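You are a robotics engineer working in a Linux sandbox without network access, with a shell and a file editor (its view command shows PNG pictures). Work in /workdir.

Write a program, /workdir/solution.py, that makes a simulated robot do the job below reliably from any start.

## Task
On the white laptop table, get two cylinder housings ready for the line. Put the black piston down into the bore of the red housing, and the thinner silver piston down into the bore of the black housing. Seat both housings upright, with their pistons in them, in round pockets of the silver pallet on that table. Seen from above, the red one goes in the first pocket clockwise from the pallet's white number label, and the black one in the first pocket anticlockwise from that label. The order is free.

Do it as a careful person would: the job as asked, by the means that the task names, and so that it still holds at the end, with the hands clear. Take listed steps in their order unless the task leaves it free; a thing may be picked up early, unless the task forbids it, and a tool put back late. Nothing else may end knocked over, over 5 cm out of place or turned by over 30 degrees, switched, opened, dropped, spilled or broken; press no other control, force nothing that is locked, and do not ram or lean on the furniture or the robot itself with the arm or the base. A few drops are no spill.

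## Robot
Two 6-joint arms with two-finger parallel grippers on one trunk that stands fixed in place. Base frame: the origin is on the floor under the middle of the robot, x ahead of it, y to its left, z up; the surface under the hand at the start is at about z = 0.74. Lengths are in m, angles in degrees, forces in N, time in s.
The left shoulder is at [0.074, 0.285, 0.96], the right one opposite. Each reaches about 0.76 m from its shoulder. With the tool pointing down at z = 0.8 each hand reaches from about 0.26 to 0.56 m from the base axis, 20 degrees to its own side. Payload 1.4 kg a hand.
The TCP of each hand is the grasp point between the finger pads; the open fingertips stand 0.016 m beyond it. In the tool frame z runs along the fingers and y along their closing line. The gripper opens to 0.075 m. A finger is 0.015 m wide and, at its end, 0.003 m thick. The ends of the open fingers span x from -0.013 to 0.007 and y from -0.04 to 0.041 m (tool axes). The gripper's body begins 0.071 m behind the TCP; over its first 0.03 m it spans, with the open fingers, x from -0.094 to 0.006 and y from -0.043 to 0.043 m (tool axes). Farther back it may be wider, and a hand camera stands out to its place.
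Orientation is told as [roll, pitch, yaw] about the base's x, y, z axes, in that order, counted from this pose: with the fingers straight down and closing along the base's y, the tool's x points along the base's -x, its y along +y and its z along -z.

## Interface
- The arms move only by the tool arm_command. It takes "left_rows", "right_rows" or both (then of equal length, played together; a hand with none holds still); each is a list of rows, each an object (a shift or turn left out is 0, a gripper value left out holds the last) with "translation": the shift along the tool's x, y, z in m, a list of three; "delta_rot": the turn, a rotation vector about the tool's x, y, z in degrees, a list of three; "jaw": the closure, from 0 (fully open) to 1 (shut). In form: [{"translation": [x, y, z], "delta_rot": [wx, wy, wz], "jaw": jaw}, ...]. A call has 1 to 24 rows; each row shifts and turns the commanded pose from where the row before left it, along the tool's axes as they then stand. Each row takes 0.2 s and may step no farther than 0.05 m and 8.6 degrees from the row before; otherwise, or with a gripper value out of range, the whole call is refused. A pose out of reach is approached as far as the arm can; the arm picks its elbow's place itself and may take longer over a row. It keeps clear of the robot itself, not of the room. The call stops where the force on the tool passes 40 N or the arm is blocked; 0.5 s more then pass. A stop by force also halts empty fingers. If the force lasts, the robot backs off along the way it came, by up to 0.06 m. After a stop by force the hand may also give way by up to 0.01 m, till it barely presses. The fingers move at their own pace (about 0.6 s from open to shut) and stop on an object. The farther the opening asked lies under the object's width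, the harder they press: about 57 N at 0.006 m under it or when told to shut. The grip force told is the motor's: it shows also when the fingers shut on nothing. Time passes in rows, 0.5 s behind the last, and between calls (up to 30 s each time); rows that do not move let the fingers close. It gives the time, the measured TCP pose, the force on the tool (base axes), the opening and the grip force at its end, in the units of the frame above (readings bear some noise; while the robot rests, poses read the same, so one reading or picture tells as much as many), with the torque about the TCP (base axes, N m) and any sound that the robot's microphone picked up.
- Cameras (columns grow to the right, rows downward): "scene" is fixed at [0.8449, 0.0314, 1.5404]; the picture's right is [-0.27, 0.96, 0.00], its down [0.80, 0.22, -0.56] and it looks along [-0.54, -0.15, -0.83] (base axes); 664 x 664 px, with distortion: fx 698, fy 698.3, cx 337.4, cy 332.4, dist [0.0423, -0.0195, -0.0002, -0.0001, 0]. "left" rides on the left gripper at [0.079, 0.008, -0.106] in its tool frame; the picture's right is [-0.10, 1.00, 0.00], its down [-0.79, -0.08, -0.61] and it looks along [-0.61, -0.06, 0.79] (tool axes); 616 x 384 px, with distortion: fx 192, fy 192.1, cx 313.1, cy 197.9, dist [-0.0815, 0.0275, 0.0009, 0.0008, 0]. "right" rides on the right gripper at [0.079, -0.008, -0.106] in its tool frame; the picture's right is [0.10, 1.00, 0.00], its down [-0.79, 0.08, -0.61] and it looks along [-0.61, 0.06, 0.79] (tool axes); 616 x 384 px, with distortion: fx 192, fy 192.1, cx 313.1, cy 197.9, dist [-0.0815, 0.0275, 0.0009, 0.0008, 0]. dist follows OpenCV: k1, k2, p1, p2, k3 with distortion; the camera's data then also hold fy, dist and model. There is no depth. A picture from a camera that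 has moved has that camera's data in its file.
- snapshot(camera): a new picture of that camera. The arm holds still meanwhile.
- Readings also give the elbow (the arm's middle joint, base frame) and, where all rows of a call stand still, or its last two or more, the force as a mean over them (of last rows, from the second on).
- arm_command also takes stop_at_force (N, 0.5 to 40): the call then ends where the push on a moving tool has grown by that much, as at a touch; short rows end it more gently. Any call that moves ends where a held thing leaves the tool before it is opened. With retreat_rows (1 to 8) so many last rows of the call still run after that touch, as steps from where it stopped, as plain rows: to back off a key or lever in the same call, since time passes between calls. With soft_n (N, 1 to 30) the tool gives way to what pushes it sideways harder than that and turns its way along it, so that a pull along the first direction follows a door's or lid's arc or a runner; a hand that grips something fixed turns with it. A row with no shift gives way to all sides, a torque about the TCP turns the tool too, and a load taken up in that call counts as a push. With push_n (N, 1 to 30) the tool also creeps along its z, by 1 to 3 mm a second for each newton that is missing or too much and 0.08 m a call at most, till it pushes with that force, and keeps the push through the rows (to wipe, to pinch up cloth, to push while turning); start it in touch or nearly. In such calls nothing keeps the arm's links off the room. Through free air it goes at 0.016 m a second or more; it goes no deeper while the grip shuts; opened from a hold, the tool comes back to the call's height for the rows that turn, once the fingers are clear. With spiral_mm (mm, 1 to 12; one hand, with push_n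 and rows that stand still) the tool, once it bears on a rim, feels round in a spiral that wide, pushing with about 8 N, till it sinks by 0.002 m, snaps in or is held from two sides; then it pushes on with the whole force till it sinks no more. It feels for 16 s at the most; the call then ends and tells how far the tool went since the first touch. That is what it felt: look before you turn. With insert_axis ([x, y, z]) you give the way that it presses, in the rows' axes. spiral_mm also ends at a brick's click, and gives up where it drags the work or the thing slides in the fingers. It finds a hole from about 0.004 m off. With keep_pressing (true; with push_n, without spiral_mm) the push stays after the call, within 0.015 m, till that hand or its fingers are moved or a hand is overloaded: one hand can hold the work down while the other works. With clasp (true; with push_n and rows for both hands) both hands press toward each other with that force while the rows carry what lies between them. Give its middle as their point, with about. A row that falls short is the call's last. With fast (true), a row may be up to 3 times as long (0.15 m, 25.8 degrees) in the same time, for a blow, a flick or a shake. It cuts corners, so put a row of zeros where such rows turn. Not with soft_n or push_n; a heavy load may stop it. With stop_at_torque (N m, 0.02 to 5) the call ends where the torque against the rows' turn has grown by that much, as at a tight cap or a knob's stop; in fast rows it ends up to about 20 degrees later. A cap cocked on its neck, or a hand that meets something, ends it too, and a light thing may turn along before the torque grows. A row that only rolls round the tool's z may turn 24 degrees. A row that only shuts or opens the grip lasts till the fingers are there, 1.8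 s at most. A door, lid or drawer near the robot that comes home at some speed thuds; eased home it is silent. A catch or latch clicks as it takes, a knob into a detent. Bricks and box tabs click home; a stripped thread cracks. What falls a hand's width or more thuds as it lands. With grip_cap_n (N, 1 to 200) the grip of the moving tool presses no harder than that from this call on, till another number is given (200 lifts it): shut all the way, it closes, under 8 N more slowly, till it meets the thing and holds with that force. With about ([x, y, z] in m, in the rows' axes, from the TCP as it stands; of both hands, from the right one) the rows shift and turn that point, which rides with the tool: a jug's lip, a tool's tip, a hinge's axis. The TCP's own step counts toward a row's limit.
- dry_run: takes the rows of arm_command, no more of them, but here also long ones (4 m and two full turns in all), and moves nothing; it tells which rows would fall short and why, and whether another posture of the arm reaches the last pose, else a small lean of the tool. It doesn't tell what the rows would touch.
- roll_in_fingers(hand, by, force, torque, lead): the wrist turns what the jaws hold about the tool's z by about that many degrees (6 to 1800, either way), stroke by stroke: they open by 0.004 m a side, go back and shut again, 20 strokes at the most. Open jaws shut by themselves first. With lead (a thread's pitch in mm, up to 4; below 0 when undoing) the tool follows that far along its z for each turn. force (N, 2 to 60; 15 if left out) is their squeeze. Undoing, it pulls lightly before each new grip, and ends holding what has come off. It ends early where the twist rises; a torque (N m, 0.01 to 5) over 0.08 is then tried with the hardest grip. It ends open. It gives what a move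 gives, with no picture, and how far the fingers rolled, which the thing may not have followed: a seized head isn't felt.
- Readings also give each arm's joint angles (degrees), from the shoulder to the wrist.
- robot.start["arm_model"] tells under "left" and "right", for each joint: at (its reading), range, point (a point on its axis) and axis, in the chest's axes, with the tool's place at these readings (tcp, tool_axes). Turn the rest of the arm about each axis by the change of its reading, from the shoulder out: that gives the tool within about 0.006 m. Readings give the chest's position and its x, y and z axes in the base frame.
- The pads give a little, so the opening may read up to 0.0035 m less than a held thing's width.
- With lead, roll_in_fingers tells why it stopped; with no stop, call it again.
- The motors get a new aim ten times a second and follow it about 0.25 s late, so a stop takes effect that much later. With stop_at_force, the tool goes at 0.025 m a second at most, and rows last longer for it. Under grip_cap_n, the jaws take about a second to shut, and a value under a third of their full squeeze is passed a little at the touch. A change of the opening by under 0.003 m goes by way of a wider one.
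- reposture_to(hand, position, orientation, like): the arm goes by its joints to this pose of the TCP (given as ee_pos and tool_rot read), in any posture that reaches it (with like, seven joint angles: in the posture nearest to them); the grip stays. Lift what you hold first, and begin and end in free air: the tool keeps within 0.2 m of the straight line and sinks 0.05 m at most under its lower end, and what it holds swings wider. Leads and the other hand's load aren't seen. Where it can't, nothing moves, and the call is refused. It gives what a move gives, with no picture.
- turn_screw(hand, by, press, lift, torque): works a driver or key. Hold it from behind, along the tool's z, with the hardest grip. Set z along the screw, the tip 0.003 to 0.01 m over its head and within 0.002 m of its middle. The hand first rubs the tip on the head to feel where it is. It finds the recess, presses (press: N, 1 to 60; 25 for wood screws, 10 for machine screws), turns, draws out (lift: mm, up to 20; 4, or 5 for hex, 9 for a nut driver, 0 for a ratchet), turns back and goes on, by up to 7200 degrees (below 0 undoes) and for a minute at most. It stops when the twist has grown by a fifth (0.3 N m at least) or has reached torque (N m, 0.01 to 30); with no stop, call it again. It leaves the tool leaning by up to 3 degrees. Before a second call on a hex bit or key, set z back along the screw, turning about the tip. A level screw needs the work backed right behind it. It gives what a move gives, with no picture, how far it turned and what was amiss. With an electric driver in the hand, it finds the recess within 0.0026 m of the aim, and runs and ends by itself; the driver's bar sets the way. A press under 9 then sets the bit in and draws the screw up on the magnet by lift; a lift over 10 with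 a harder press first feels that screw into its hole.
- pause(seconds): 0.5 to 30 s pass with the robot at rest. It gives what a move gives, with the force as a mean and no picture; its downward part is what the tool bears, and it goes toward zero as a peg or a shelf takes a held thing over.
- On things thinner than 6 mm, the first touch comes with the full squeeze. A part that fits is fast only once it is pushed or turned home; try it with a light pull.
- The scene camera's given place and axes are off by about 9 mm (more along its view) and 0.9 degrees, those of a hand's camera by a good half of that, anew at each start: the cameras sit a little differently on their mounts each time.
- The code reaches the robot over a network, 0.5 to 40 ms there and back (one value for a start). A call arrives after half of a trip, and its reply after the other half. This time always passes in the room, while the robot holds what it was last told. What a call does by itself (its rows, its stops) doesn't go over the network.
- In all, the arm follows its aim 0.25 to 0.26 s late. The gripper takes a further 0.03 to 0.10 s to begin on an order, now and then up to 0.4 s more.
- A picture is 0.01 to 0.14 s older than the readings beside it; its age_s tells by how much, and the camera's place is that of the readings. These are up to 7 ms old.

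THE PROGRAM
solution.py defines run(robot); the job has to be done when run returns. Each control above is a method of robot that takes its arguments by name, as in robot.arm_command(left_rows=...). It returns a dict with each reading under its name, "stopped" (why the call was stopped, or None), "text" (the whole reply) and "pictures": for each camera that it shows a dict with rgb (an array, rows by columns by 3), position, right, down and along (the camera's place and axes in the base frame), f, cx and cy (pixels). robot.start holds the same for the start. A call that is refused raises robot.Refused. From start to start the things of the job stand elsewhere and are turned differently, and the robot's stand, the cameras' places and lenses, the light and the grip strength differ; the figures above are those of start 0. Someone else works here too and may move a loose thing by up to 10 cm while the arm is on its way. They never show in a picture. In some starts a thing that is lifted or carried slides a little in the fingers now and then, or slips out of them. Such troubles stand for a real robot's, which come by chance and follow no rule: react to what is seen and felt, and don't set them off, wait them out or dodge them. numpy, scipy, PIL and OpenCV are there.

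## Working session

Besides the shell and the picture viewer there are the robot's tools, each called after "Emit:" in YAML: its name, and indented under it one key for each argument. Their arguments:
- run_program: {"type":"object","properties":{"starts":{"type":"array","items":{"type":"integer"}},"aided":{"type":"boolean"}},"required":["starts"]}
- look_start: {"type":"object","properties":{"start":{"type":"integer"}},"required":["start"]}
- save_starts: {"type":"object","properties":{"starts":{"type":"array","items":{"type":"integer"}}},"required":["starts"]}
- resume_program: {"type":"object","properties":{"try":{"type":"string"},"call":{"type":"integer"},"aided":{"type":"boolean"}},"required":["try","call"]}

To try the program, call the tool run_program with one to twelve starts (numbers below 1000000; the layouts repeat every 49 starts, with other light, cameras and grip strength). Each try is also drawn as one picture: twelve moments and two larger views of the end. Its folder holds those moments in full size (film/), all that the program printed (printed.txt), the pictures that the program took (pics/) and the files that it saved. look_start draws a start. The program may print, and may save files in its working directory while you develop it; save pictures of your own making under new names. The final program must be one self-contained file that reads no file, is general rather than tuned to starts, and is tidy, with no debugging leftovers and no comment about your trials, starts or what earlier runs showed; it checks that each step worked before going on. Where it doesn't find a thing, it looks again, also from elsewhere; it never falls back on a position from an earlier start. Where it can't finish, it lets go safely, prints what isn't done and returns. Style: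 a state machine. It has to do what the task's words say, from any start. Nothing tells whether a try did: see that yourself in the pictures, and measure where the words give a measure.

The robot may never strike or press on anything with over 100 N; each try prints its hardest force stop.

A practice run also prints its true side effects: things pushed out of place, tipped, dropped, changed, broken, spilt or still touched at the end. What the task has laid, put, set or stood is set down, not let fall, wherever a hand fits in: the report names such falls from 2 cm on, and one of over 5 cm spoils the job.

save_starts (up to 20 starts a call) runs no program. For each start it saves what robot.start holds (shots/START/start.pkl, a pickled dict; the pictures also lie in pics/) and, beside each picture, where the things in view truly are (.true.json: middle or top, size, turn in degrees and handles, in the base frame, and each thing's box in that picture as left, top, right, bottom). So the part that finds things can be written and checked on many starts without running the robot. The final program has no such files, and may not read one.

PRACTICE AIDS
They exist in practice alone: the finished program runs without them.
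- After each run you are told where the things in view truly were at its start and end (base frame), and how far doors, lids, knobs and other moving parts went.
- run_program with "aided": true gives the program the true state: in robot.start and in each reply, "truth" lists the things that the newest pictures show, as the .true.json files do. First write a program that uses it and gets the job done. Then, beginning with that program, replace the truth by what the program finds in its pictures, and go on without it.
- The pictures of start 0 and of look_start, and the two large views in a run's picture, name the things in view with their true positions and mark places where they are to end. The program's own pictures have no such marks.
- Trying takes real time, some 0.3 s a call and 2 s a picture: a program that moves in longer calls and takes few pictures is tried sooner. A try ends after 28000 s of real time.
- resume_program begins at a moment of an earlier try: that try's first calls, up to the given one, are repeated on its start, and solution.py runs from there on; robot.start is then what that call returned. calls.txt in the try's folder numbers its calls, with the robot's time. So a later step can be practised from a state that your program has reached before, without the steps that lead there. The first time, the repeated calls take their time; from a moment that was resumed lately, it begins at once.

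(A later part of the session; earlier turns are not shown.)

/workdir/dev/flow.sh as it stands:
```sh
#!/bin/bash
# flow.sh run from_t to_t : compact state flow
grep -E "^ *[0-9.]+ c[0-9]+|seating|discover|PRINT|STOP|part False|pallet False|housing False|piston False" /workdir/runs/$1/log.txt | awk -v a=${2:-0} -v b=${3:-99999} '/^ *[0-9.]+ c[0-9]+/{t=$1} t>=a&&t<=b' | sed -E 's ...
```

```bash
cd /workdir/dev; cat src/70_job.py
```

```text
# ---------------------------------------------------------------- the job

JOB = (RED_HOUSING, BLACK_HOUSING, BLACK_PISTON, SILVER_PISTON)
PARKED = np.array([30, -25, 95, 70, 0, 0]) * DEG
CALIBRATION_LOOKS = ((0.27, 0, 0), (0.21, 25, 30), (0.17, 5, -20), (0.24, 35, -30), (0.2, -10, 40), (0.3, 15, 0))   # distance, lean, roll
LOOKOUTS = np.array([[110, 80], [-20, -70], [300, 40], [120, 300], [310, 260], [260, -200], [-120, 330]]) * MM      # in the cell's frame
SEEK = {FAR: 25 * MM, NEAR: 8 * MM, AT_PART: 4 * MM}                 # how far around a part is sought from each stop
HOVER = np.array([0, 20 * MM, 0])
# Where a part's foot is when it has landed well: least and most ahead, most above.
LANDED = {"housing": (-16 * MM, 0, 6.5 * MM), "piston": (-11 * MM, -1 * MM, 2.5 * MM)}
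IN_BORE = -4 * MM                                                    # how far a piston's foot must sink from there
AT_FAR_WALL = {1: 2 * MM, -1: -1.5 * MM}                             # how far ahead it then reads, going out or in
INSPECTIONS = ((20, 0), (40, 0), (20, 45), (20, -45))                # lean, and bearing aside
IN_PLANE = (SWING, WRIST_YAW, ROLL)                                  # the joints that rest during a slide
VISITS_A_PART = {"search": 24, "examine": 6, "grip": 8, "recover": 8, None: 16}
MOST_STATES = 600


class Job:
    """The state machine: each state is a method that returns the next state, or None at the end."""

    def __init__(self, robot):
        self.robot, self.world = robot, World()
        self.arms = [Arm(robot, side) for side in ("right", "left")]
        self.scene_pose = None
        self.part = self.grasp = self.hold = self.step = None
        self.visits, self.outlooks = Counter(), Counter()
        self.examined, self.confirmed, self.given_up = {}, set(), set()
        self.way_out = []
        self.margin = 20 * MM

    def run(self):
        state = self.survey
        for _ in range(MOST_STATES):
            name = state.__name__
            self.visits[name, self.part] += 1
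            if self.visits[name, self.part] > VISITS_A_PART.get(name, VISITS_A_PART[None]) and self.part not in self.given_up:
                state = self.give_up
            try:
                state = state()
            except (Interrupted, np.linalg.LinAlgError) as reason:
                print(f"{name}: {reason}")
                state = self.recover
            if state is None:
                break
        self.finish()

    # ------------------------------------------------------------ means that the states share

    @property
    def planner(self):
        return Planner(self.arm, self.world)

    @property
    def observer(self):
        return Observer(self.arm, self.world)

    @property
    def load(self):
        return np.zeros((0, 4)) if self.hold is None else load_spheres(self.part, self.hold)

    @property
    def held(self):
        return [] if self.hold is None else [(self.part, self.arm.tool @ self.hold)]

    @property
    def detour(self):
        """What it costs to set the part down for a new grip; more with each time."""
        return DETOUR_COST * (1 + self.visits["put_aside", self.part])

    @property
    def progress(self):
        """How far ahead of and above its hole the held part's foot is."""
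        return self.step.progress((self.arm.tool @ self.hold)[:3, 3], self.planner.entry(self.part))

    def has_part(self):
        return -4.5 * MM < self.arm.width - self.part.grip_width < 3 * MM

    @property
    def well_known(self):
        """Whether this arm has examined the part where it now stands."""
        return self.examined.get(self.part) is self.arm

    def go(self, goal):
        """Travel to a posture round all that is in the way; if the arm is stopped, the way out leads a little back."""
        arm = self.arm
        postures = self.planner.way(goal, self.margin if arm.calibrated else 45 * MM, self.load)
        if postures is None:
            raise Interrupted("no clear way")
        try:
            arm.travel(postures, 0.6)
        except Interrupted:
            reached = length(postures - arm.joints).argmin()
            self.way_out = [tool_pose(arm.base, posture) for posture in postures[:reached][::-1][:2]]
            raise

    def go_to_see(self, place, distance, lean, roll=0.0, side=0.0):
        """Take the hand's camera to where it sees a place; whether there is such a posture."""
        margin = self.margin if self.arm.calibrated else 45 * MM
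        posture = self.planner.viewpoint(place, distance, lean, roll, side, margin, self.load)
        if posture is not None:
            self.go(posture)
        return posture is not None

    def withdraw(self):
        """Take the hand back out the way it came in."""
        while self.way_out:
            self.arm.move(self.way_out.pop(0), 0.4)

    def back_off(self):
        """Withdraw the hand, and move it a little up, or up and in toward the shoulder, if it is more at ease there."""
        arm = self.arm
        self.withdraw()
        inward, up = np.array([(0, 0), (0, 20), (12, 20), (25, 20), (25, 0)]).T * MM
        tools = shifted(arm.tool, np.outer(up, Z) - np.outer(inward, heading(arm.joints[SWING])))
        costs = self.planner.strain(solve_joints(arm.base, tools), arm.width, (self.margin,) * 2, load=self.load)
        arm.move(tools[np.argmin(costs + 40 * inward)], in_air=False)
        arm.anchor()

    def park(self):
        self.go(parked(self.arm) + self.arm.offsets[:6])

    def scene_view(self):
        picture = self.robot.snapshot(camera="scene")["pictures"]["scene"]
        return View(picture, camera_pose(picture) if self.scene_pose is None else self.scene_pose)

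    def next_outlook(self, thing, place):
        """One more view in which to seek a thing, each time from somewhere else.

        With it come the middle and half the size of the square to search, and the least merit of a find.
        """
        rounds, number = divmod(self.outlooks[thing], 3 + len(LOOKOUTS))
        self.outlooks[thing] += 1
        if number == 2 or (number < 2 and place is None):
            self.park()
            return self.scene_view(), carry(self.world.cell, Cell.work_middle), 0.45, POSSIBLE
        if number > 2:
            place = carry(self.world.cell, [*LOOKOUTS[number - 3], 0.01])
        if number > 0:
            self.go_to_see(place, 0.22, (10 + 15 * rounds) * DEG)
        return self.arm.look().without(self.held), place, 0.14, LIKELY if rounds else SURE

    def slide_tool(self, step):
        """The tool's pose for a step of the slide, but not so deep that the fingertips enter the hole."""
        ahead, up, share = step
        deepest = max(finger_height(self.hold) - 2 * MM, 7.5 * MM)
        return self.step.tool(self.hold, self.planner.entry(self.part), (ahead, max(up, -deepest), share))

    def press(self, steps, pace):
        """Play steps of the slide; the progress that it has then made."""
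        self.arm.travel([self.arm.posture(self.slide_tool(step)) for step in steps], pace, IN_PLANE, in_air=False)
        return self.progress

    def leave(self, state):
        """Lift the held part well clear of its hole before going on to a state."""
        self.arm.rise(max(30 * MM - self.progress[1], 5 * MM))
        return state

    def let_go(self, pose, opening):
        """Open the fingers, note where the part is left and lift the hand off it."""
        for _ in range(4):
            self.arm.set_opening(opening)
            if self.arm.width > opening - 0.8 * MM or opening != RELEASE["piston"]:
                break
            self.arm.set_opening(0)         # the fingertips are in the bore and would lift the housing
            self.arm.rise(4 * MM)
        self.world.parts[self.part], self.hold = pose, None
        self.confirmed.clear()
        self.arm.rise(35 * MM)

    # ------------------------------------------------------------ the states

    def survey(self):
        """Draw both arms back, then find the furniture, the pallet and the parts in the scene camera's picture."""
        for arm in self.arms:
            arm.travel([parked(arm)], 0.8, in_air=False)
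            arm.anchor()
        view = self.scene_view()
        fit = search_cell(view)
        if fit.support < 0.28:
            return self.survey
        middle = fit.pose @ frame(Cell.work_middle)
        self.world.cell = levelled(middle, TABLE_Z) @ frame(-Cell.work_middle)
        self.scene_pose = view.pose = levelled(middle, TABLE_Z) @ inverse(middle) @ view.pose
        centre = carry(self.world.cell, Cell.work_middle)
        fit = search_pallet(view, centre, 0.4)
        if fit.support > PALLET_SUPPORT:
            self.world.move_pallet(fit.pose)
        for part in PARTS:
            discover(view, self.world, part, centre, 0.4, POSSIBLE)
        return self.choose

    def choose(self):
        """Take up the next part that can be taken: the housings first, the farther pocket before the nearer."""
        world = self.world
        if world.pallet is None:
            return self.find_pallet
        waiting = [part for part in JOB if part not in world.placed | self.given_up
                   and (part.kind == "housing" or world.housing_for[part] in world.placed)]
        waiting.sort(key=lambda part: (part.kind, -length(world.seat(part)[:2, 3] - self.arm.base[:2])))
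        unchecked = [part for part in JOB[::-1] if part in world.placed - self.confirmed - self.given_up
                     and world.housing_for.get(part, part) in world.placed]
        if not waiting:
            self.part = unchecked[0] if unchecked else None
            return self.inspect if unchecked else None
        for part in waiting:
            self.part = part
            state = self.plan_grasp() if part in world.parts else self.search
            if state:
                break
        return (state or self.search) if self.arm.calibrated else self.calibrate

    def plan_grasp(self):
        """Plan the grasp, with the other arm if that does much better; the state that follows, if there is one."""
        other, = (arm for arm in self.arms if arm is not self.arm)
        self.grasp = self.planner.grasp(self.part, self.detour, bent_too=self.well_known)
        if self.grasp.cost > 4:
            grasp = Planner(other, self.world).grasp(self.part, self.detour, bent_too=self.grasp.cost == np.inf and self.well_known)
            if grasp.cost + 2 < self.grasp.cost:
                self.park()
                self.arm, self.grasp = other, grasp
        lying = self.part.kind == "housing" and abs(self.world.parts[self.part][2, 2]) < 0.7
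        end_in_doubt = lying and self.part not in self.world.ends_told and self.visits["examine", self.part] < 4
        if end_in_doubt or (self.grasp.cost > HARD_GRASP and not self.well_known):
            return self.examine
        return self.approach if np.isfinite(self.grasp.cost) else None

    def calibrate(self):
        """Learn how the camera sits on the hand from the fingers, and the joints' offsets from views of the pallet."""
        arm, pallet, mounted, looks = self.arm, self.world.pallet, False, 0
        arm.set_opening(FULL_OPEN)
        for distance, lean, roll in CALIBRATION_LOOKS:
            if not self.go_to_see(pallet[:3, 3], distance, lean * DEG, roll * DEG):
                continue
            view = arm.look()
            mounted = mounted or arm.find_mount(view)
            fit = search_pallet(view.without(self.world.on_pallet().items()), pallet[:3, 3], 0.06)
            if mounted and fit.support > PALLET_SUPPORT:
                arm.correct(view, fit, pallet, WHOLE_POSE, PALLET_NOISE)
                looks += 1
            if looks == 3:
                arm.keep_calibration()
                return self.choose
        self.outlooks[Pallet] = 2
        return self.find_pallet

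    def find_pallet(self):
        """Look once more for the pallet, which is not where it was thought to be."""
        pallet = self.world.pallet
        self.outlooks[Pallet] = max(self.outlooks[Pallet], 1)
        view, centre, half, _ = self.next_outlook(Pallet, None if pallet is None else pallet[:3, 3])
        fit = search_pallet(view, centre, half)
        if fit.support < PALLET_SUPPORT:
            return self.find_pallet
        self.world.move_pallet(fit.pose)
        return self.choose if self.hold is None else self.carry

    def search(self):
        """Look once more for a part that is not where it was thought to be."""
        self.examined.pop(self.part, None)
        pose = self.world.parts.get(self.part)
        view, centre, half, least = self.next_outlook(self.part, None if pose is None else self.part.middle(pose))
        return self.choose if discover(view, self.world, self.part, centre, half, least) else self.search

    def missed(self):
        """Note that the part is not where it was thought to be, and draw back to search for it."""
        self.world.false_finds[self.part].append(self.part.middle(self.world.parts[self.part]))
        self.withdraw()
        return self.search

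    def examine(self):
        """Look at a part that is hard to take, and at what stands round it; at a lying one, along its axis."""
        part, pose = self.part, self.world.parts[self.part]
        middle, lying = part.middle(pose), abs(pose[2, 2]) < 0.7
        along = (bearing(pose[:3, 2]) - bearing(middle - self.arm.base) + 90 * DEG) % np.pi - 90 * DEG
        lean = min(28 + 7 * self.visits["examine", part], 50) if lying else 10
        self.go_to_see(middle, 0.18, lean * DEG, side=lying * along)
        view = self.arm.look()
        if not self.observer.part(view, part, SEEK[FAR], anew=True):
            return self.missed()
        self.observer.neighbours(view, part)
        self.observer.laptop(view)
        self.examined[part] = self.arm
        return self.choose

    def approach(self):
        """Bring the open fingers round the part, looking at it again from each stop."""
        arm, part, parts = self.arm, self.part, self.world.parts
        planned = parts[part]
        self.go(arm.posture(self.grasp.tool(part, planned, FAR)))
        arm.set_opening(OPENING[part.kind])
        for stop, half in SEEK.items():
            if stop != FAR:
                self.way_out = [self.grasp.tool(part, parts[part], earlier) for earlier in reversed(range(stop))]
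                arm.move(self.grasp.tool(part, parts[part], stop))
            view = arm.look()
            seen = self.observer.part(view, part, half, stop == FAR, PLACE if self.well_known else HEIGHT)
            if seen is False:
                return self.missed()
            if stop == FAR:
                if seen is None and self.visits["examine", part] < 3:
                    self.world.failed_grips[part].append(self.grasp.axes)
                    return self.examine
                self.observer.neighbours(view, part)
                if not self.planner.still_suits(self.grasp, part, planned):
                    self.examined.pop(part, None)
                    return self.choose
                arm.home_in(self.grasp.tool(part, parts[part], FAR), (4 if self.well_known else 8) * MM)
        arm.home_in(self.grasp.tool(part, parts[part]), 2.5 * MM)
        return self.grip

    def grip(self):
        """Close the fingers; their opening tells whether they have the part."""
        arm, part = self.arm, self.part
        self.examined.pop(part, None)
        arm.set_opening(0)
        if not self.has_part():
            self.world.failed_grips[part].append(self.grasp.axes)
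            arm.set_opening(OPENING[part.kind])
            self.withdraw()
            return self.examine
        self.hold = squared_up(part, inverse(arm.tool) @ self.world.parts.pop(part))
        self.outlooks[part] = 0
        return self.lift

    def lift(self):
        self.withdraw()
        self.hold = self.observer.hold(self.arm.look(), self.part, self.hold)
        return self.carry

    def carry(self):
        """Take the part to just over its place, if it can be slid in as it is held."""
        if not self.has_part():
            return self.recover
        self.step = self.planner.onward(self.part, self.hold, self.detour)
        if not isinstance(self.step, Slide):
            return self.put_aside
        self.go(self.arm.posture(self.slide_tool(SLIDES[self.part.kind][0] + HOVER)))
        return self.align

    def align(self):
        """Come down to the start of the slide, looking at the held part and at its hole in the same pictures."""
        arm, part, first = self.arm, self.part, SLIDES[self.part.kind][0]
        for step in (first + HOVER, first):
            before = self.slide_tool(step)
            arm.home_in(before, 4 * MM)
            if not self.has_part():
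                return self.recover
            view = arm.look()
            self.hold = self.observer.hold(view, part, self.hold)
            if not self.observer.pallet(view, self.held):
                return self.leave(self.find_pallet)
            if part.kind == "piston" and not self.observer.housing(view, self.world.housing_for[part], self.held):
                self.world.placed.discard(self.world.housing_for[part])
                return self.leave(self.put_aside)
            change = twist_between(before, self.slide_tool(step))
            if length(change[:3]) > 10 * MM or length(change[3:]) > 7 * DEG:
                return self.leave(self.carry)
        arm.home_in(self.slide_tool(first), 3 * MM)
        arm.nudge(self.hold[:3, 3], self.planner.entry(part), heading(self.step.plane + 90 * DEG))
        return self.land

    def land(self):
        """Lower the tilted part till it bears on the near rim of its hole."""
        least, most, highest = LANDED[self.part.kind]
        for deeper in (0, 3 * MM, 6 * MM):
            ahead, above = self.press([SLIDES[self.part.kind][1] - [0, deeper, 0]], 0.1)
            if above < highest:
                return self.slide if least < ahead < most or above < highest - 3.5 * MM else self.leave(self.align)
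        return self.leave(self.align)

    def slide(self):
        """Slide the part into its hole, set it straight and let go; of a piston, only if it has sunk into the bore."""
        part = self.part
        *_, middle, far_wall, home = SLIDES[part.kind]
        inside = IN_BORE + np.clip(self.progress[1], -3 * MM, 0)
        for farther in np.outer([0, 4 * MM, 8 * MM], X):
            ahead, above = self.press([far_wall + farther] if farther.any() else [middle, far_wall], 0.06)
            if above < inside or ahead > AT_FAR_WALL[np.sign(self.step.tilt)]:
                break
        lowest = min(above, self.press([home + farther], 0.2)[1])
        if not self.has_part():
            return self.recover
        if part.kind == "piston" and lowest > inside:
            return self.leave(self.align if self.visits["slide", part] % 3 else self.put_aside)
        self.let_go(self.world.seat(part), RELEASE[part.kind])
        return self.inspect

    def inspect(self):
        """Look at the part's pocket: the housing must be down in it, and the piston down in the housing."""
        world, part = self.world, self.part
        housing = world.housing_for.get(part, part)
        world.placed.add(part)
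        seating, piston_down = 0, part == housing
        for lean, side in INSPECTIONS:
            self.go_to_see(carry(world.seat(housing), 0.5 * housing.height * Z), 0.15, lean * DEG, side=side * DEG)
            view = self.arm.look()
            if not self.observer.pallet(view):
                return self.find_pallet
            score, elsewhere = self.observer.seating(view, housing)
            seating += score
            facing = right_way_up(view, housing, world.seat(housing))
            if part == housing and score > 0 and facing is not None and facing[2, 2] < 0:
                seating, elsewhere = -1, facing
            if seating > 0.25 and self.observer.housing(view, housing):
                piston_down = piston_down or self.observer.piston_seated(view, part)
                if piston_down:
                    self.confirmed |= {part, housing}
                    return self.choose
            if seating < -0.7:
                break
        astray = part if seating > 0.25 else housing
        print(f"the {astray} is not seated")
        world.placed.discard(astray)
        if astray != part:
            world.parts.pop(part, None)
        if astray == housing and elsewhere is not None:
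            world.parts[housing] = elsewhere
            return self.choose
        self.part = astray
        return self.search

    def put_aside(self):
        """Set the held part down on the table, where it can be gripped anew."""
        arm, part = self.arm, self.part
        down = self.planner.set_down(part, self.hold)
        if down is None:
            raise Interrupted("no room on the table")
        tool = down.pose @ inverse(self.hold)
        self.go(arm.posture(shifted(tool, 40 * MM * Z)))
        arm.move(shifted(tool, 20 * MM * Z))
        arm.move(shifted(tool, -5 * MM * Z), 0.12, in_air=False)
        axis = Z if tilt_of(down.pose) < 45 * DEG else down.pose[:3, 2]
        self.let_go(part.resting(part.middle(down.pose), axis, TABLE_Z), OPENING[part.kind])
        return self.choose

    def recover(self):
        """After a move that ended early: see whether the part is still held, draw back and keep farther off things."""
        arm, part = self.arm, self.part
        if self.world.cell is None:
            return self.survey
        with contextlib.suppress(Interrupted):
            arm.anchor()
        if self.hold is not None and not self.has_part():
            print(f"the {part} has slipped out")
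            place = part.middle(arm.tool @ self.hold)
            self.world.parts[part], self.hold = part.resting(place, Z, self.world.floor_at(place) or TABLE_Z), None
            self.confirmed.clear()
            self.back_off()
            return self.search
        if self.hold is None and self.way_out and part in JOB:
            arm.set_opening(OPENING[part.kind])
        self.margin = min(self.margin + 5 * MM, 35 * MM)
        self.back_off()
        return self.choose if self.hold is None else self.carry

    def give_up(self):
        """Leave the part, on the table if it is in the hand, and go on with the others."""
        self.given_up.add(self.part)
        if self.world.pallet is None or self.part is None:
            return None
        return self.choose if self.hold is None else self.put_aside

    def finish(self):
        """Let go of what is still held, draw the arm back and say what is not done."""
        for action in [self.put_aside] * (self.hold is not None) + [self.park] * (self.world.cell is not None):
            try:
                action()
            except Interrupted as reason:
                print(f"{action.__name__}: {reason}")
        for part in JOB:
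            if part not in self.world.placed:
                print(f"Not done: the {part} is not in its place.")
        if self.world.placed.issuperset(JOB):
            print("Done: both housings are in their pockets, each with its piston.")


def parked(arm):
    return PARKED * [np.sign(arm.shoulder[1]), 1, 1, 1, 1, 1]


def run(robot):
    Job(robot).run()
```

```bash
cd /workdir/dev; ./flow.sh 024_start4 | cut -c1-7000
```

```text
0 survey None r|disc True [675.9 -286.1 740. ] 0|disc True [515.2 -303.7 740. ] 0|disc True [550.9 -416. 740. ] 0|disc True [707.4 -238.1 740. ] 0|disc True [605.8 -325.7 740. ] 0|8 choose None r|8 calibrate bh r|48 choose bh r|48 approach bh r|63 grip bh r|66 lift bh r|69 carry bh r|72 align bh r|74 land bh r|76 slide bh r|84 inspect bh r|seating 0.61 TRUE [1. 1. 12.] t0|87 choose bh r|87 approach rh r|102 grip rh r|105 lift rh r|107 carry rh r|107 put_aside rh r|PRINT put_aside: forced|114 recover rh r|PRINT the rh has slipped out|116 search rh r|disc True [572.3 -296.7 740. ] 0|116 choose rh r|116 approach rh r|130 grip rh r|133 lift rh r|135 carry rh r|141 align rh r|145 land rh r|146 slide rh r|153 inspect rh r|seating 0.48 TRUE [1. 0. 12.] t0|156 choose rh r|156 approach sp r|173 grip sp r|176 lift sp r|178 carry sp r|PRINT carry: forced|184 recover sp r|PRINT the sp has slipped out|187 search sp r|disc no|187 search sp r|disc no|197 search sp r|disc True [317.4 -186.1 740. ] 0|210 choose sp r|210 approach sp r|231 choose sp r|231 examine sp r|259 choose sp r|259 approach sp r|part False |302 search sp r|disc no|305 search sp r|disc no|317 search sp r|disc no|329 search sp r|disc no|339 search sp r|disc no|352 search sp r|disc no|363 search sp r|disc no|376 search sp r|disc no|376 search sp r|disc no|392 search sp r|disc no|404 search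 sp r|disc True [537.7 -394.9 748.2] 95|417 choose sp r|417 examine sp r|425 choose sp r|425 approach bp r|465 grip bp r|468 lift bp r|470 carry bp r|477 align bp r|483 land bp r|485 slide bp r|493 inspect bp r|seating 0.60 TRUE [0. 0. 12.] t0|496 choose bp r|496 search sp r|disc no|534 search sp r|disc no|545 search sp r|disc no|554 search sp r|disc no|564 search sp r|disc no|575 search sp r|disc no|588 search sp r|disc no|588 search sp r|disc no|605 search sp r|disc no|615 search sp r|disc no|631 give_up sp r|631 choose sp r|631 inspect bh r|seating 0.75 TRUE [1. 1. 12.] t0|641 choose bh r|641 finish None r|PRINT Not done: the sp is not in its place.|
```

```bash
cd /workdir/dev; cat src/60_plan.py
```

```text
# ---------------------------------------------------------------- planning
# A hold is the pose of a held part in the tool frame. The pads keep the part's axis in their plane, so a
# hold has one angle, its lean: how far the fingers lean from the vertical when the part is upright.

OPENING = {"housing": 56 * MM, "piston": 24 * MM}
RELEASE = {"housing": 56 * MM, "piston": 12 * MM}                   # wider, fingers in a bore would grip it from inside
FINGERTIP_Z = 16 * MM
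FAR, NEAR, AT_PART = range(3)                                       # the stops on the way to a grasp
STAND_OFFS = np.array([60, 28, 0]) * MM

# Spheres (x, y, z, radius in mm) that fill a finger, with y counted outward from its pad, and the hand.
FINGER_SPHERES = np.array(
    [(x, size, z, size) for xs, z, size in (((-1, 5), 14.5, 1.7), ((-7, -1, 4.5), 8, 2.3), ((-16, -6, 4), 0, 2.8),
                                            ((-25, -11, 3), -11, 4), ((-35, -16, 2), -24, 5.5), ((-49, -24, 0), -39, 8),
                                            ((-84, -62, -32, -2), -57, 11)) for x in xs]) * MM
HAND_SPHERES = np.array(
    [(x, y, -77, 11) for x in (-83, -63, -43, -23, -3) for y in (-33, -11, 11, 33) if abs(y) > 20 or abs(x + 43) > 30]
    + [(x, y, z, 3) for x in (-91, 4) for y in (-40, 40) for z in (-73, -84)]
    + [(-44, 0, z, 31) for z in (-105, -130)] + [(-80, 0, -96, 17)] + [(x, 0, -124, 7) for x in range(0, 75, 15)]) * MM
CAMERA_SPHERE = np.array([0, 0, -18, 19]) * MM

# A part goes into its hole tilted: it lands short of the hole and slides toward its low edge till that edge
# finds the far wall. Each step gives its foot's place ahead of and above the pocket's floor or the bore's mouth,
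# and the share of the tilt. From the landing on they aim beyond what the part can reach, so the soft arm presses.
SLIDES = {"housing": np.array([(-7, 14, 1), (-7, 1, 1), (0, -1, 1), (7, -2, 1), (3, -5, 0)]) * [MM, MM, 1],
          "piston": np.array([(-6, 10, 1), (-6, -3, 1), (1, -6, 1), (4, -10, 1), (0.5, -10, 0.35)]) * [MM, MM, 1]}
SLIDE_TILTS = {"housing": {8: 0, -8: 8}, "piston": {20: 0, 12: 0.3, 28: 0.3, -14: 1.5}}       # degrees: cost
SKEWS = {"housing": np.radians([0, 8]), "piston": np.radians([0, 8, 16, 25, 35, 45])}
DETOUR_COST = 6.0
# The ranges of a bent grasp: the tool's azimuth, lean and roll; where the pads meet the part, across and from their
# tips; the slant of the first draw back; and the shift and the turn of the second.
BENT_GRASP = np.r_[np.radians([(-200, 200), (0, 75), (-200, 200)]), np.array([(-7, 3), (3, 6)]) * MM,
                   np.radians([(-80, 80)]), np.array([(-70, 70), (-70, 70), (0, 70)]) * MM, np.radians([(-25, 25)] * 3)]
HARD_GRASP, HOPELESS_GRASP = 6.0, 60.0                              # costs


def skew_cost(part, skew):
    return (skew / (12 * DEG if part.kind == "piston" else 9 * DEG)) ** 2


def lean_of(axes_in_tool):
    return np.arctan2(-axes_in_tool[..., 0], -axes_in_tool[..., 2])


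def hold_with(origin, lean):
    return frame(origin, tool_axes(0, lean, 0).T)


def squared_up(part, hold):
    """The hold as the closed pads make it: centred between them, with the part's axis in their plane."""
    turned = hold_with(np.zeros(3), lean_of(hold[:3, 2]))
    return shifted(turned, carry(hold, part.grip_point) * [1, 0, 1] - carry(turned, part.grip_point))


def finger_height(hold):
    """How far the fingertips stay above the foot of a held part."""
    return carry(inverse(hold), Fingers.corners)[:, 2].min()


def load_spheres(part, hold):
    """Spheres that fill a held part, in the tool frame."""
    size = 4 * MM
    around = (part.radius - size) * heading(np.arange(8) * 45 * DEG)
    levels = (size,) if part.kind == "piston" else (size, part.height - size)
    points = np.vstack([around + z * Z for z in levels])
    return np.c_[carry(hold, points), np.full(len(points), size)]


@dataclass
class Grasp:
    cost: float
    stops: np.ndarray           # poses of the tool on the way in, counted from the part's grip point

    @property
    def axes(self):
        return self.stops[..., AT_PART, :3, :3]

    def tool(self, part, pose, stop=AT_PART):
        return shifted(self.stops[..., stop, :, :], carry(pose, part.grip_point))


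@dataclass
class Slide:
    cost: float
    spin: float                 # bearing of the hand
    plane: float                # bearing of the plane in which the arm bends
    tilt: float

    def tool(self, hold, target, step):
        ahead, up, share = step
        origin = target + np.asarray(np.sign(self.tilt) * ahead)[..., None] * heading(self.plane) + up * Z
        axes = turns(Z, self.plane) @ turns(Y, share * self.tilt) @ turns(Z, self.spin - self.plane)
        return frame(origin, axes) @ inverse(hold)

    def progress(self, foot, target):
        """How far a part's foot is ahead of and above the target."""
        return np.sign(self.tilt) * (foot - target) @ heading(self.plane), (foot - target)[2]


@dataclass
class SetDown:
    cost: float
    pose: np.ndarray            # of the part as it touches the table


class Planner:
    """Chooses poses and ways for one arm that keep clear of all that the world holds."""

    def __init__(self, arm, world):
        self.arm, self.world = arm, world

    def strain(self, postures, opening, margins, without=(), load=np.zeros((0, 4)), near_lid=False):
        """Cost of postures for coming near things and joint limits; infinite where they touch or are out of reach.

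        `margins` are the gaps wished for at the fingers with their load, and at the rest of the arm.
        """
        costs = joint_strain(postures - self.arm.offsets[:6])
        for stop in self.arm.stopped_at:
            costs += 4 * np.nan_to_num(np.exp(-0.5 * (length(postures - stop) / (8 * DEG)) ** 2))
        valid = np.isfinite(costs)
        links = link_frames(self.arm.base, postures[valid])
        fingers = [(FINGER_SPHERES + [0, opening / 2, 0, 0]) * [1, side, 1, 1] for side in (-1, 1)]
        camera = np.r_[carry(self.arm.mount, CAMERA_SPHERE[:3]), CAMERA_SPHERE[3]]
        forearm = [(x, 0, FOREARM[2], 0.048) for x in np.linspace(0, FOREARM[0], 5)]
        wrist = [(0, 0, 0, 0.046)] + [(WRIST_LINK, 0, z, 0.036) for z in (0, 0.03, 0.058)]
        groups = [(links[-1], np.vstack([*fingers, load]), margins[0]), (links[-1], np.vstack([HAND_SPHERES, camera]), margins[1]),
                  (links[2], np.array(forearm), margins[1]), (links[3], np.array(wrist), margins[1])]
        solids = [TABLE, *self.world.obstacles(without)] + [self.world.lid_zone()] * (not near_lid)
        lack = np.zeros((len(solids), valid.sum()))
        for (origins, axes), spheres, wished in groups:
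            middle = spheres[:, :3].mean(0)
            size = (length(spheres[:, :3] - middle) + spheres[:, 3]).max()
            for solid, worst in zip(solids, lack):
                near = solid.distance(origins + axes @ middle) < size + wished
                gaps = solid.distance(origins[near, None] + spheres[:, :3] @ axes[near].swapaxes(1, 2)) - spheres[:, 3]
                worst[near] = np.maximum(worst[near], 1 - gaps.min(1) / wished)
        costs[valid] += np.sum(3 * lack ** 2 + 30 * (lack - 0.7).clip(0) + 1000 * (lack - 1).clip(0), 0)
        return costs

    def close_strain(self, tools, opening, most=25, **options):
        """The strain of tool poses for work close to things, with a preference for a straight wrist."""
        postures = solve_joints(self.arm.base, tools)
        costs = self.strain(postures, opening, (8 * MM, 20 * MM), **options)
        costs += np.nan_to_num(0.5 * postures[..., WRIST_YAW] ** 2 + 0.15 * postures[..., ROLL] ** 2)
        return np.where(costs < most, costs, np.inf)

    def way(self, goal, margin, load=np.zeros((0, 4))):
        """Postures from here to a goal: the straight way in joint angles, raised or drawn in where it must be."""
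        arm = self.arm
        line = np.array([arm.joints, *arm.rows_to(arm.joints, goal, 0.55), goal])
        rises = np.array([0, 10, 20, 32, 46, 62, 80, 100, 125, 155, 190, 230]) * MM
        pulls = np.array([0, 20, 45, 80, 125]) * MM
        shifts = rises[:, None, None] * Z - pulls[:, None] * heading(line[:, SWING])[:, None, None]
        tools = shifted(tool_pose(arm.base, line)[:, None, None], shifts)
        postures = solve_joints(arm.base, tools)
        postures[:, 0, 0] = line
        costs = self.strain(postures, arm.width, (margin, margin + 10 * MM), load=load)
        costs[[0, -1], 0, 0] = 0
        nodes, edges = np.arange(costs.size).reshape(costs.shape), []
        for step in itertools.product((0, 1), (-1, 0, 1), (-1, 0, 1)):
            here, there = (tuple(slice(max(sign * d, 0), n + min(sign * d, 0)) for d, n in zip(step, costs.shape)) for sign in (-1, 1))
            distance = length(tools[there][..., :3, 3] - tools[here][..., :3, 3]) + 0.01
            edges.append(np.stack([distance * (1 + costs[here] + costs[there]), nodes[here], nodes[there]]).reshape(3, -1))
        weights, starts, ends = np.hstack(edges)[:, np.isfinite(np.hstack(edges)[0])]
        graph = sparse.csr_matrix((weights, (starts.astype(int), ends.astype(int))), (costs.size,) * 2)
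        before, route = dijkstra(graph, indices=0, return_predecessors=True)[1], [nodes[-1, 0, 0]]
        while route[-1] > 0:
            route.append(before[route[-1]])
        if route[-1] < 0 or costs.flat[route].max() > max(60, 1.2 * costs[1, 0, 0]):
            return None
        return list(postures.reshape(-1, 6)[route[-2::-1]])

    def viewpoint(self, target, distance, lean, roll, side, margin, load):
        """A posture from which the hand's camera sees a place from about this distance, or None.

        `side` is how far the hand is wished to point aside from the line from the shoulder to the place.
        """
        arm = self.arm
        rolls = [0] if len(load) else span(60 * DEG, 30 * DEG)
        aside, leans, rolled, farther = grid(span(90 * DEG, 15 * DEG), np.arange(-20, 51, 5) * DEG, rolls, [1, 1.2, 1.5, 1.9]).T
        axes = tool_axes(bearing(target - arm.base) + aside, leans, roll + rolled)
        sights = (axes @ unit(np.array([-0.33, 0, 1]))) * distance * farther[:, None]
        postures = solve_joints(arm.base, frame(target - sights - axes @ arm.mount[:3, 3], axes))
        costs = self.strain(postures, arm.width, (margin, margin), load=load)
        costs += (aside - side) ** 2 + 3 * (leans - lean) ** 2 + 3 * rolled ** 2 + 2 * (farther - 1)
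        costs += 12 * screened(self.world.obstacles(), target - sights, target)
        return postures[costs.argmin()] if costs.min() < 16 else None

    def slide(self, part, hold):
        """The best way to slide a part that is held so into its place, or None."""
        target = self.entry(part)
        aside, tilts = grid(span(100 * DEG, 10 * DEG), list(SLIDE_TILTS[part.kind])).T
        spins = bearing(target - self.arm.base) + aside
        planes = np.nan_to_num(solve_joints(self.arm.base, frame(target, turns(Z, spins)) @ inverse(hold), stretch=True)[:, SWING])
        slides, steps = Slide(0, spins, planes, tilts * DEG), SLIDES[part.kind]
        sunk = steps[-1] * [0, part.kind == "piston", 1]
        without = [part, self.world.housing_for.get(part)]
        costs = np.max([self.close_strain(slides.tool(hold, target, step), OPENING[part.kind], without=without)
                        for step in (steps[0] + [0, 0.02, 0], steps[0], steps[0] + [0.015, -0.009, 0], sunk)], 0)
        lean = lean_of(hold[:3, 2]) - tilts * DEG
        costs += [SLIDE_TILTS[part.kind][tilt] for tilt in tilts] + 2 * (lean - 15 * DEG) ** 2 + 0.5 * aside ** 2
        costs += (min(lean_of(hold[:3, 2]) / DEG + 8, 0) / 6) ** 2      # the camera would look along the part's axis
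        best = costs.argmin()
        return Slide(costs[best], spins[best], planes[best], tilts[best] * DEG) if np.isfinite(costs[best]) else None

    def entry(self, part):
        """The place from which the steps of a part's slide are counted."""
        seat = self.world.seat(part)[:3, 3]
        return seat if part.kind == "housing" else seat + (RED_HOUSING.height - BORE_FLOOR) * Z

    def free_spots(self, part):
        """A few places on the table, well within reach, where a part can be set down and taken again."""
        spots = carry(self.world.cell, grid(np.arange(0.06, 0.35, 0.02), np.arange(-0.06, 0.39, 0.02), [0.005]))
        gaps = np.min([solid.distance(spots) for solid in self.world.obstacles([part])], 0) - part.radius
        costs = 30 * (0.05 - gaps).clip(0) + 6 * np.abs(length((spots - self.arm.base)[:, :2]) - 0.41)
        chosen = []
        for spot in spots[np.argsort(costs)][np.sort(costs) < 1.5]:
            if all(length(spot - other) > 0.07 for other in chosen):
                chosen.append(spot)
        return chosen[:4]

    def set_down(self, part, hold):
        """The best way to put a held part on the table: so that it comes to stand upright, or else on its side."""
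        lying = part.lying_tilt
        options = [(tilt * DEG, (tilt / 20) ** 2) for tilt in range(-30, 31, 10)] + [(-lying, DETOUR_COST), (lying, DETOUR_COST)]
        poses, costs = [], []
        for rank, spot in enumerate(self.free_spots(part)):
            for (tilt, cost), aside in itertools.product(options, span(150 * DEG, 30 * DEG)):
                axes = turn((bearing(spot - self.arm.base) + aside) * Z) @ turn(tilt * Y)
                poses.append(frame(part.resting(spot, axes[:, 2], TABLE_Z)[:3, 3], axes))
                costs.append(cost + 0.1 * rank + (abs(tilt) == lying) * abs(np.cos(aside)))
        if not poses:
            return None
        tools = np.array(poses) @ inverse(hold)
        costs += np.max([self.close_strain(shifted(tools, up * Z), OPENING[part.kind], without=[part]) for up in (0, 0.04)], 0)
        return SetDown(costs.min(), poses[costs.argmin()]) if np.isfinite(costs.min()) else None

    def blindness(self, tools, place, opening):
        """For each pose of the tool, the share of a small thing at a place that the hand's camera would not see."""
        in_tool = (ball(place, 8 * MM) - tools[:, None, :3, 3]) @ tools[:, :3, :3]
        behind_things = screened(self.world.obstacles(), (tools @ self.arm.mount)[:, :3, 3], place)
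        return np.maximum(behind_things, 1 - self.arm.would_show(in_tool, opening).mean(-1))

    def grasp_costs(self, part, grasps, most=25):
        """What each of an array of grasps costs at the part, on the way in, for a poor view and for being skew."""
        pose, opening = self.world.parts[part], OPENING[part.kind]
        strain = functools.partial(self.close_strain, most=most, without=[part], near_lid=True)
        costs = strain(grasps.tool(part, pose), opening)
        left = np.isfinite(costs)
        if left.any():
            far, near, at_part = (grasps.tool(part, pose, stop)[left] for stop in (FAR, NEAR, AT_PART))
            way_in = np.array([between(at_part, near, 0.5), *(between(near, far, third / 3) for third in range(3))])
            costs[left] = (np.maximum(costs[left], strain(at_part, part.grip_width))
                           + 0.7 * strain(way_in, opening).max(0) + 0.3 * strain(far, opening, near_lid=False)
                           + 1.5 * self.blindness(near, part.middle(pose), opening)
                           + 12 * self.blindness(far, part.middle(pose), opening))
        for failed in self.world.failed_grips[part]:
            costs += 1.5 * np.exp(4 * (np.sum(grasps.axes * failed, (1, 2)) - 3))
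        return costs + skew_cost(part, np.arcsin(grasps.axes[:, :, 1] @ pose[:3, 2]))

    def grasps(self, part, skew):
        """For each lean at which a part can be taken, the best straight grasp whose closing line is so skew to it."""
        pose, found = self.world.parts[part], {}
        aside, leans, skews = grid(span(175 * DEG, 7 * DEG), span(145 * DEG, 5 * DEG), sorted({-skew, skew})).T
        spins = bearing(pose[:3, 3] - self.arm.base) + aside
        axes = upright_to(pose[:3, 2]) @ turns(Z, spins) @ turns(X, skews) @ tool_axes(0, leans, 0)
        downward = axes[:, 2, 2] < -0.45
        axes, leans = axes[downward, None], leans[downward]
        for (bite, shallow), slant in itertools.product(((6 * MM, 0), (3 * MM, 1.5)), (0, 3)):
            away = unit(Z - slant * axes[..., 2] - axes[..., 1] * axes[..., 2:, 1])
            stops = frame(STAND_OFFS[:, None] * away - axes[..., 2] * (FINGERTIP_Z - bite), axes)
            costs = self.grasp_costs(part, Grasp(0, stops)) + shallow + 0.07 * slant
            for index in np.flatnonzero(np.isfinite(costs)):
                if leans[index] not in found or costs[index] < found[leans[index]].cost:
                    found[leans[index]] = Grasp(costs[index], stops[index])
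        return sorted(found.values(), key=lambda grasp: grasp.cost)

    def bent_grasps(self, part, choices):
        """The grasps and bent ways in that rows of choices, within BENT_GRASP, stand for; each with its cost."""
        azimuth, lean, roll, off_middle, bite, slant = choices[:, :6].T
        axes = tool_axes(azimuth, lean, roll)
        at_part = frame(-off_middle[:, None] * axes[..., 0] - (FINGERTIP_Z - bite)[:, None] * axes[..., 2], axes)
        near = shifted(at_part, -STAND_OFFS[NEAR] * (axes @ turns(Y, slant))[..., 2])
        grasps = Grasp(0, np.stack([twisted(near, choices[:, 6:]), near, at_part], 1))
        costs = self.grasp_costs(part, grasps, np.inf)
        costs += 0.5 * (6 * MM - bite) / MM + (off_middle / (4 * MM)) ** 2 + np.sum(choices[:, 9:] ** 2, 1) / 0.3
        return replace(grasps, cost=costs)

    def bent_grasp(self, part, seed):
        """A grasp for a narrow place, found by scattering tries ever more closely round the best ones so far."""
        random, (low, high) = np.random.default_rng(seed), BENT_GRASP.T
        choices = random.uniform(low, high, (40000, len(low)))
        for spread in np.geomspace(0.15, 0.01, 30):
            grasps = self.bent_grasps(part, choices)
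            order = np.argsort(grasps.cost)[:25]
            steps = random.normal(0, spread, (500, len(low))) * (high - low) * (random.random((500, len(low))) < 0.35)
            choices = np.r_[choices[order], (random.choice(choices[order], 500) + steps).clip(low, high)]
        return Grasp(grasps.cost[order[0]], grasps.stops[order[0]])

    def onward(self, part, hold, detour):
        """The better of sliding a held part into its place and setting it down for a new grip, or None."""
        slide = self.slide(part, hold)
        if slide and slide.cost < detour:
            return slide
        down = self.set_down(part, hold)
        steps = [slide, down and replace(down, cost=down.cost + detour)]
        return min(filter(None, steps), key=lambda step: step.cost, default=None)

    def with_onward(self, part, grasp, detour):
        """The grasp with the cost of the best putting down that it allows added to its own."""
        pose = self.world.parts[part]
        step = self.onward(part, squared_up(part, inverse(grasp.tool(part, pose)) @ pose), detour)
        return replace(grasp, cost=grasp.cost + (step.cost if step else np.inf))

    def grasp(self, part, detour, bent_too):
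        """The grasp that is best together with the putting down that it allows; its cost is infinite if none will do."""
        best, by_cost = Grasp(np.inf, None), operator.attrgetter("cost")
        for skew in SKEWS[part.kind]:
            for grasp in self.grasps(part, skew) if skew_cost(part, skew) + 1 < best.cost else []:
                if grasp.cost < best.cost:
                    best = min(best, self.with_onward(part, grasp, detour), key=by_cost)
        if bent_too and best.cost > HARD_GRASP + detour:
            grasp = min((self.bent_grasp(part, seed) for seed in range(3)), key=by_cost)
            if grasp.cost < HOPELESS_GRASP:
                best = min(best, self.with_onward(part, grasp, detour), key=by_cost)
        return best

    def still_suits(self, grasp, part, planned):
        """Whether a grasp that was planned for one pose of a part will do for the pose that it has now."""
        pose = self.world.parts[part]
        if length(pose[:3, 3] - planned[:3, 3]) > 20 * MM or angle_between(pose[:3, 2], planned[:3, 2]) > 6 * DEG:
            return False
        return self.grasp_costs(part, replace(grasp, stops=grasp.stops[None]), np.inf)[0] < grasp.cost + 3
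```

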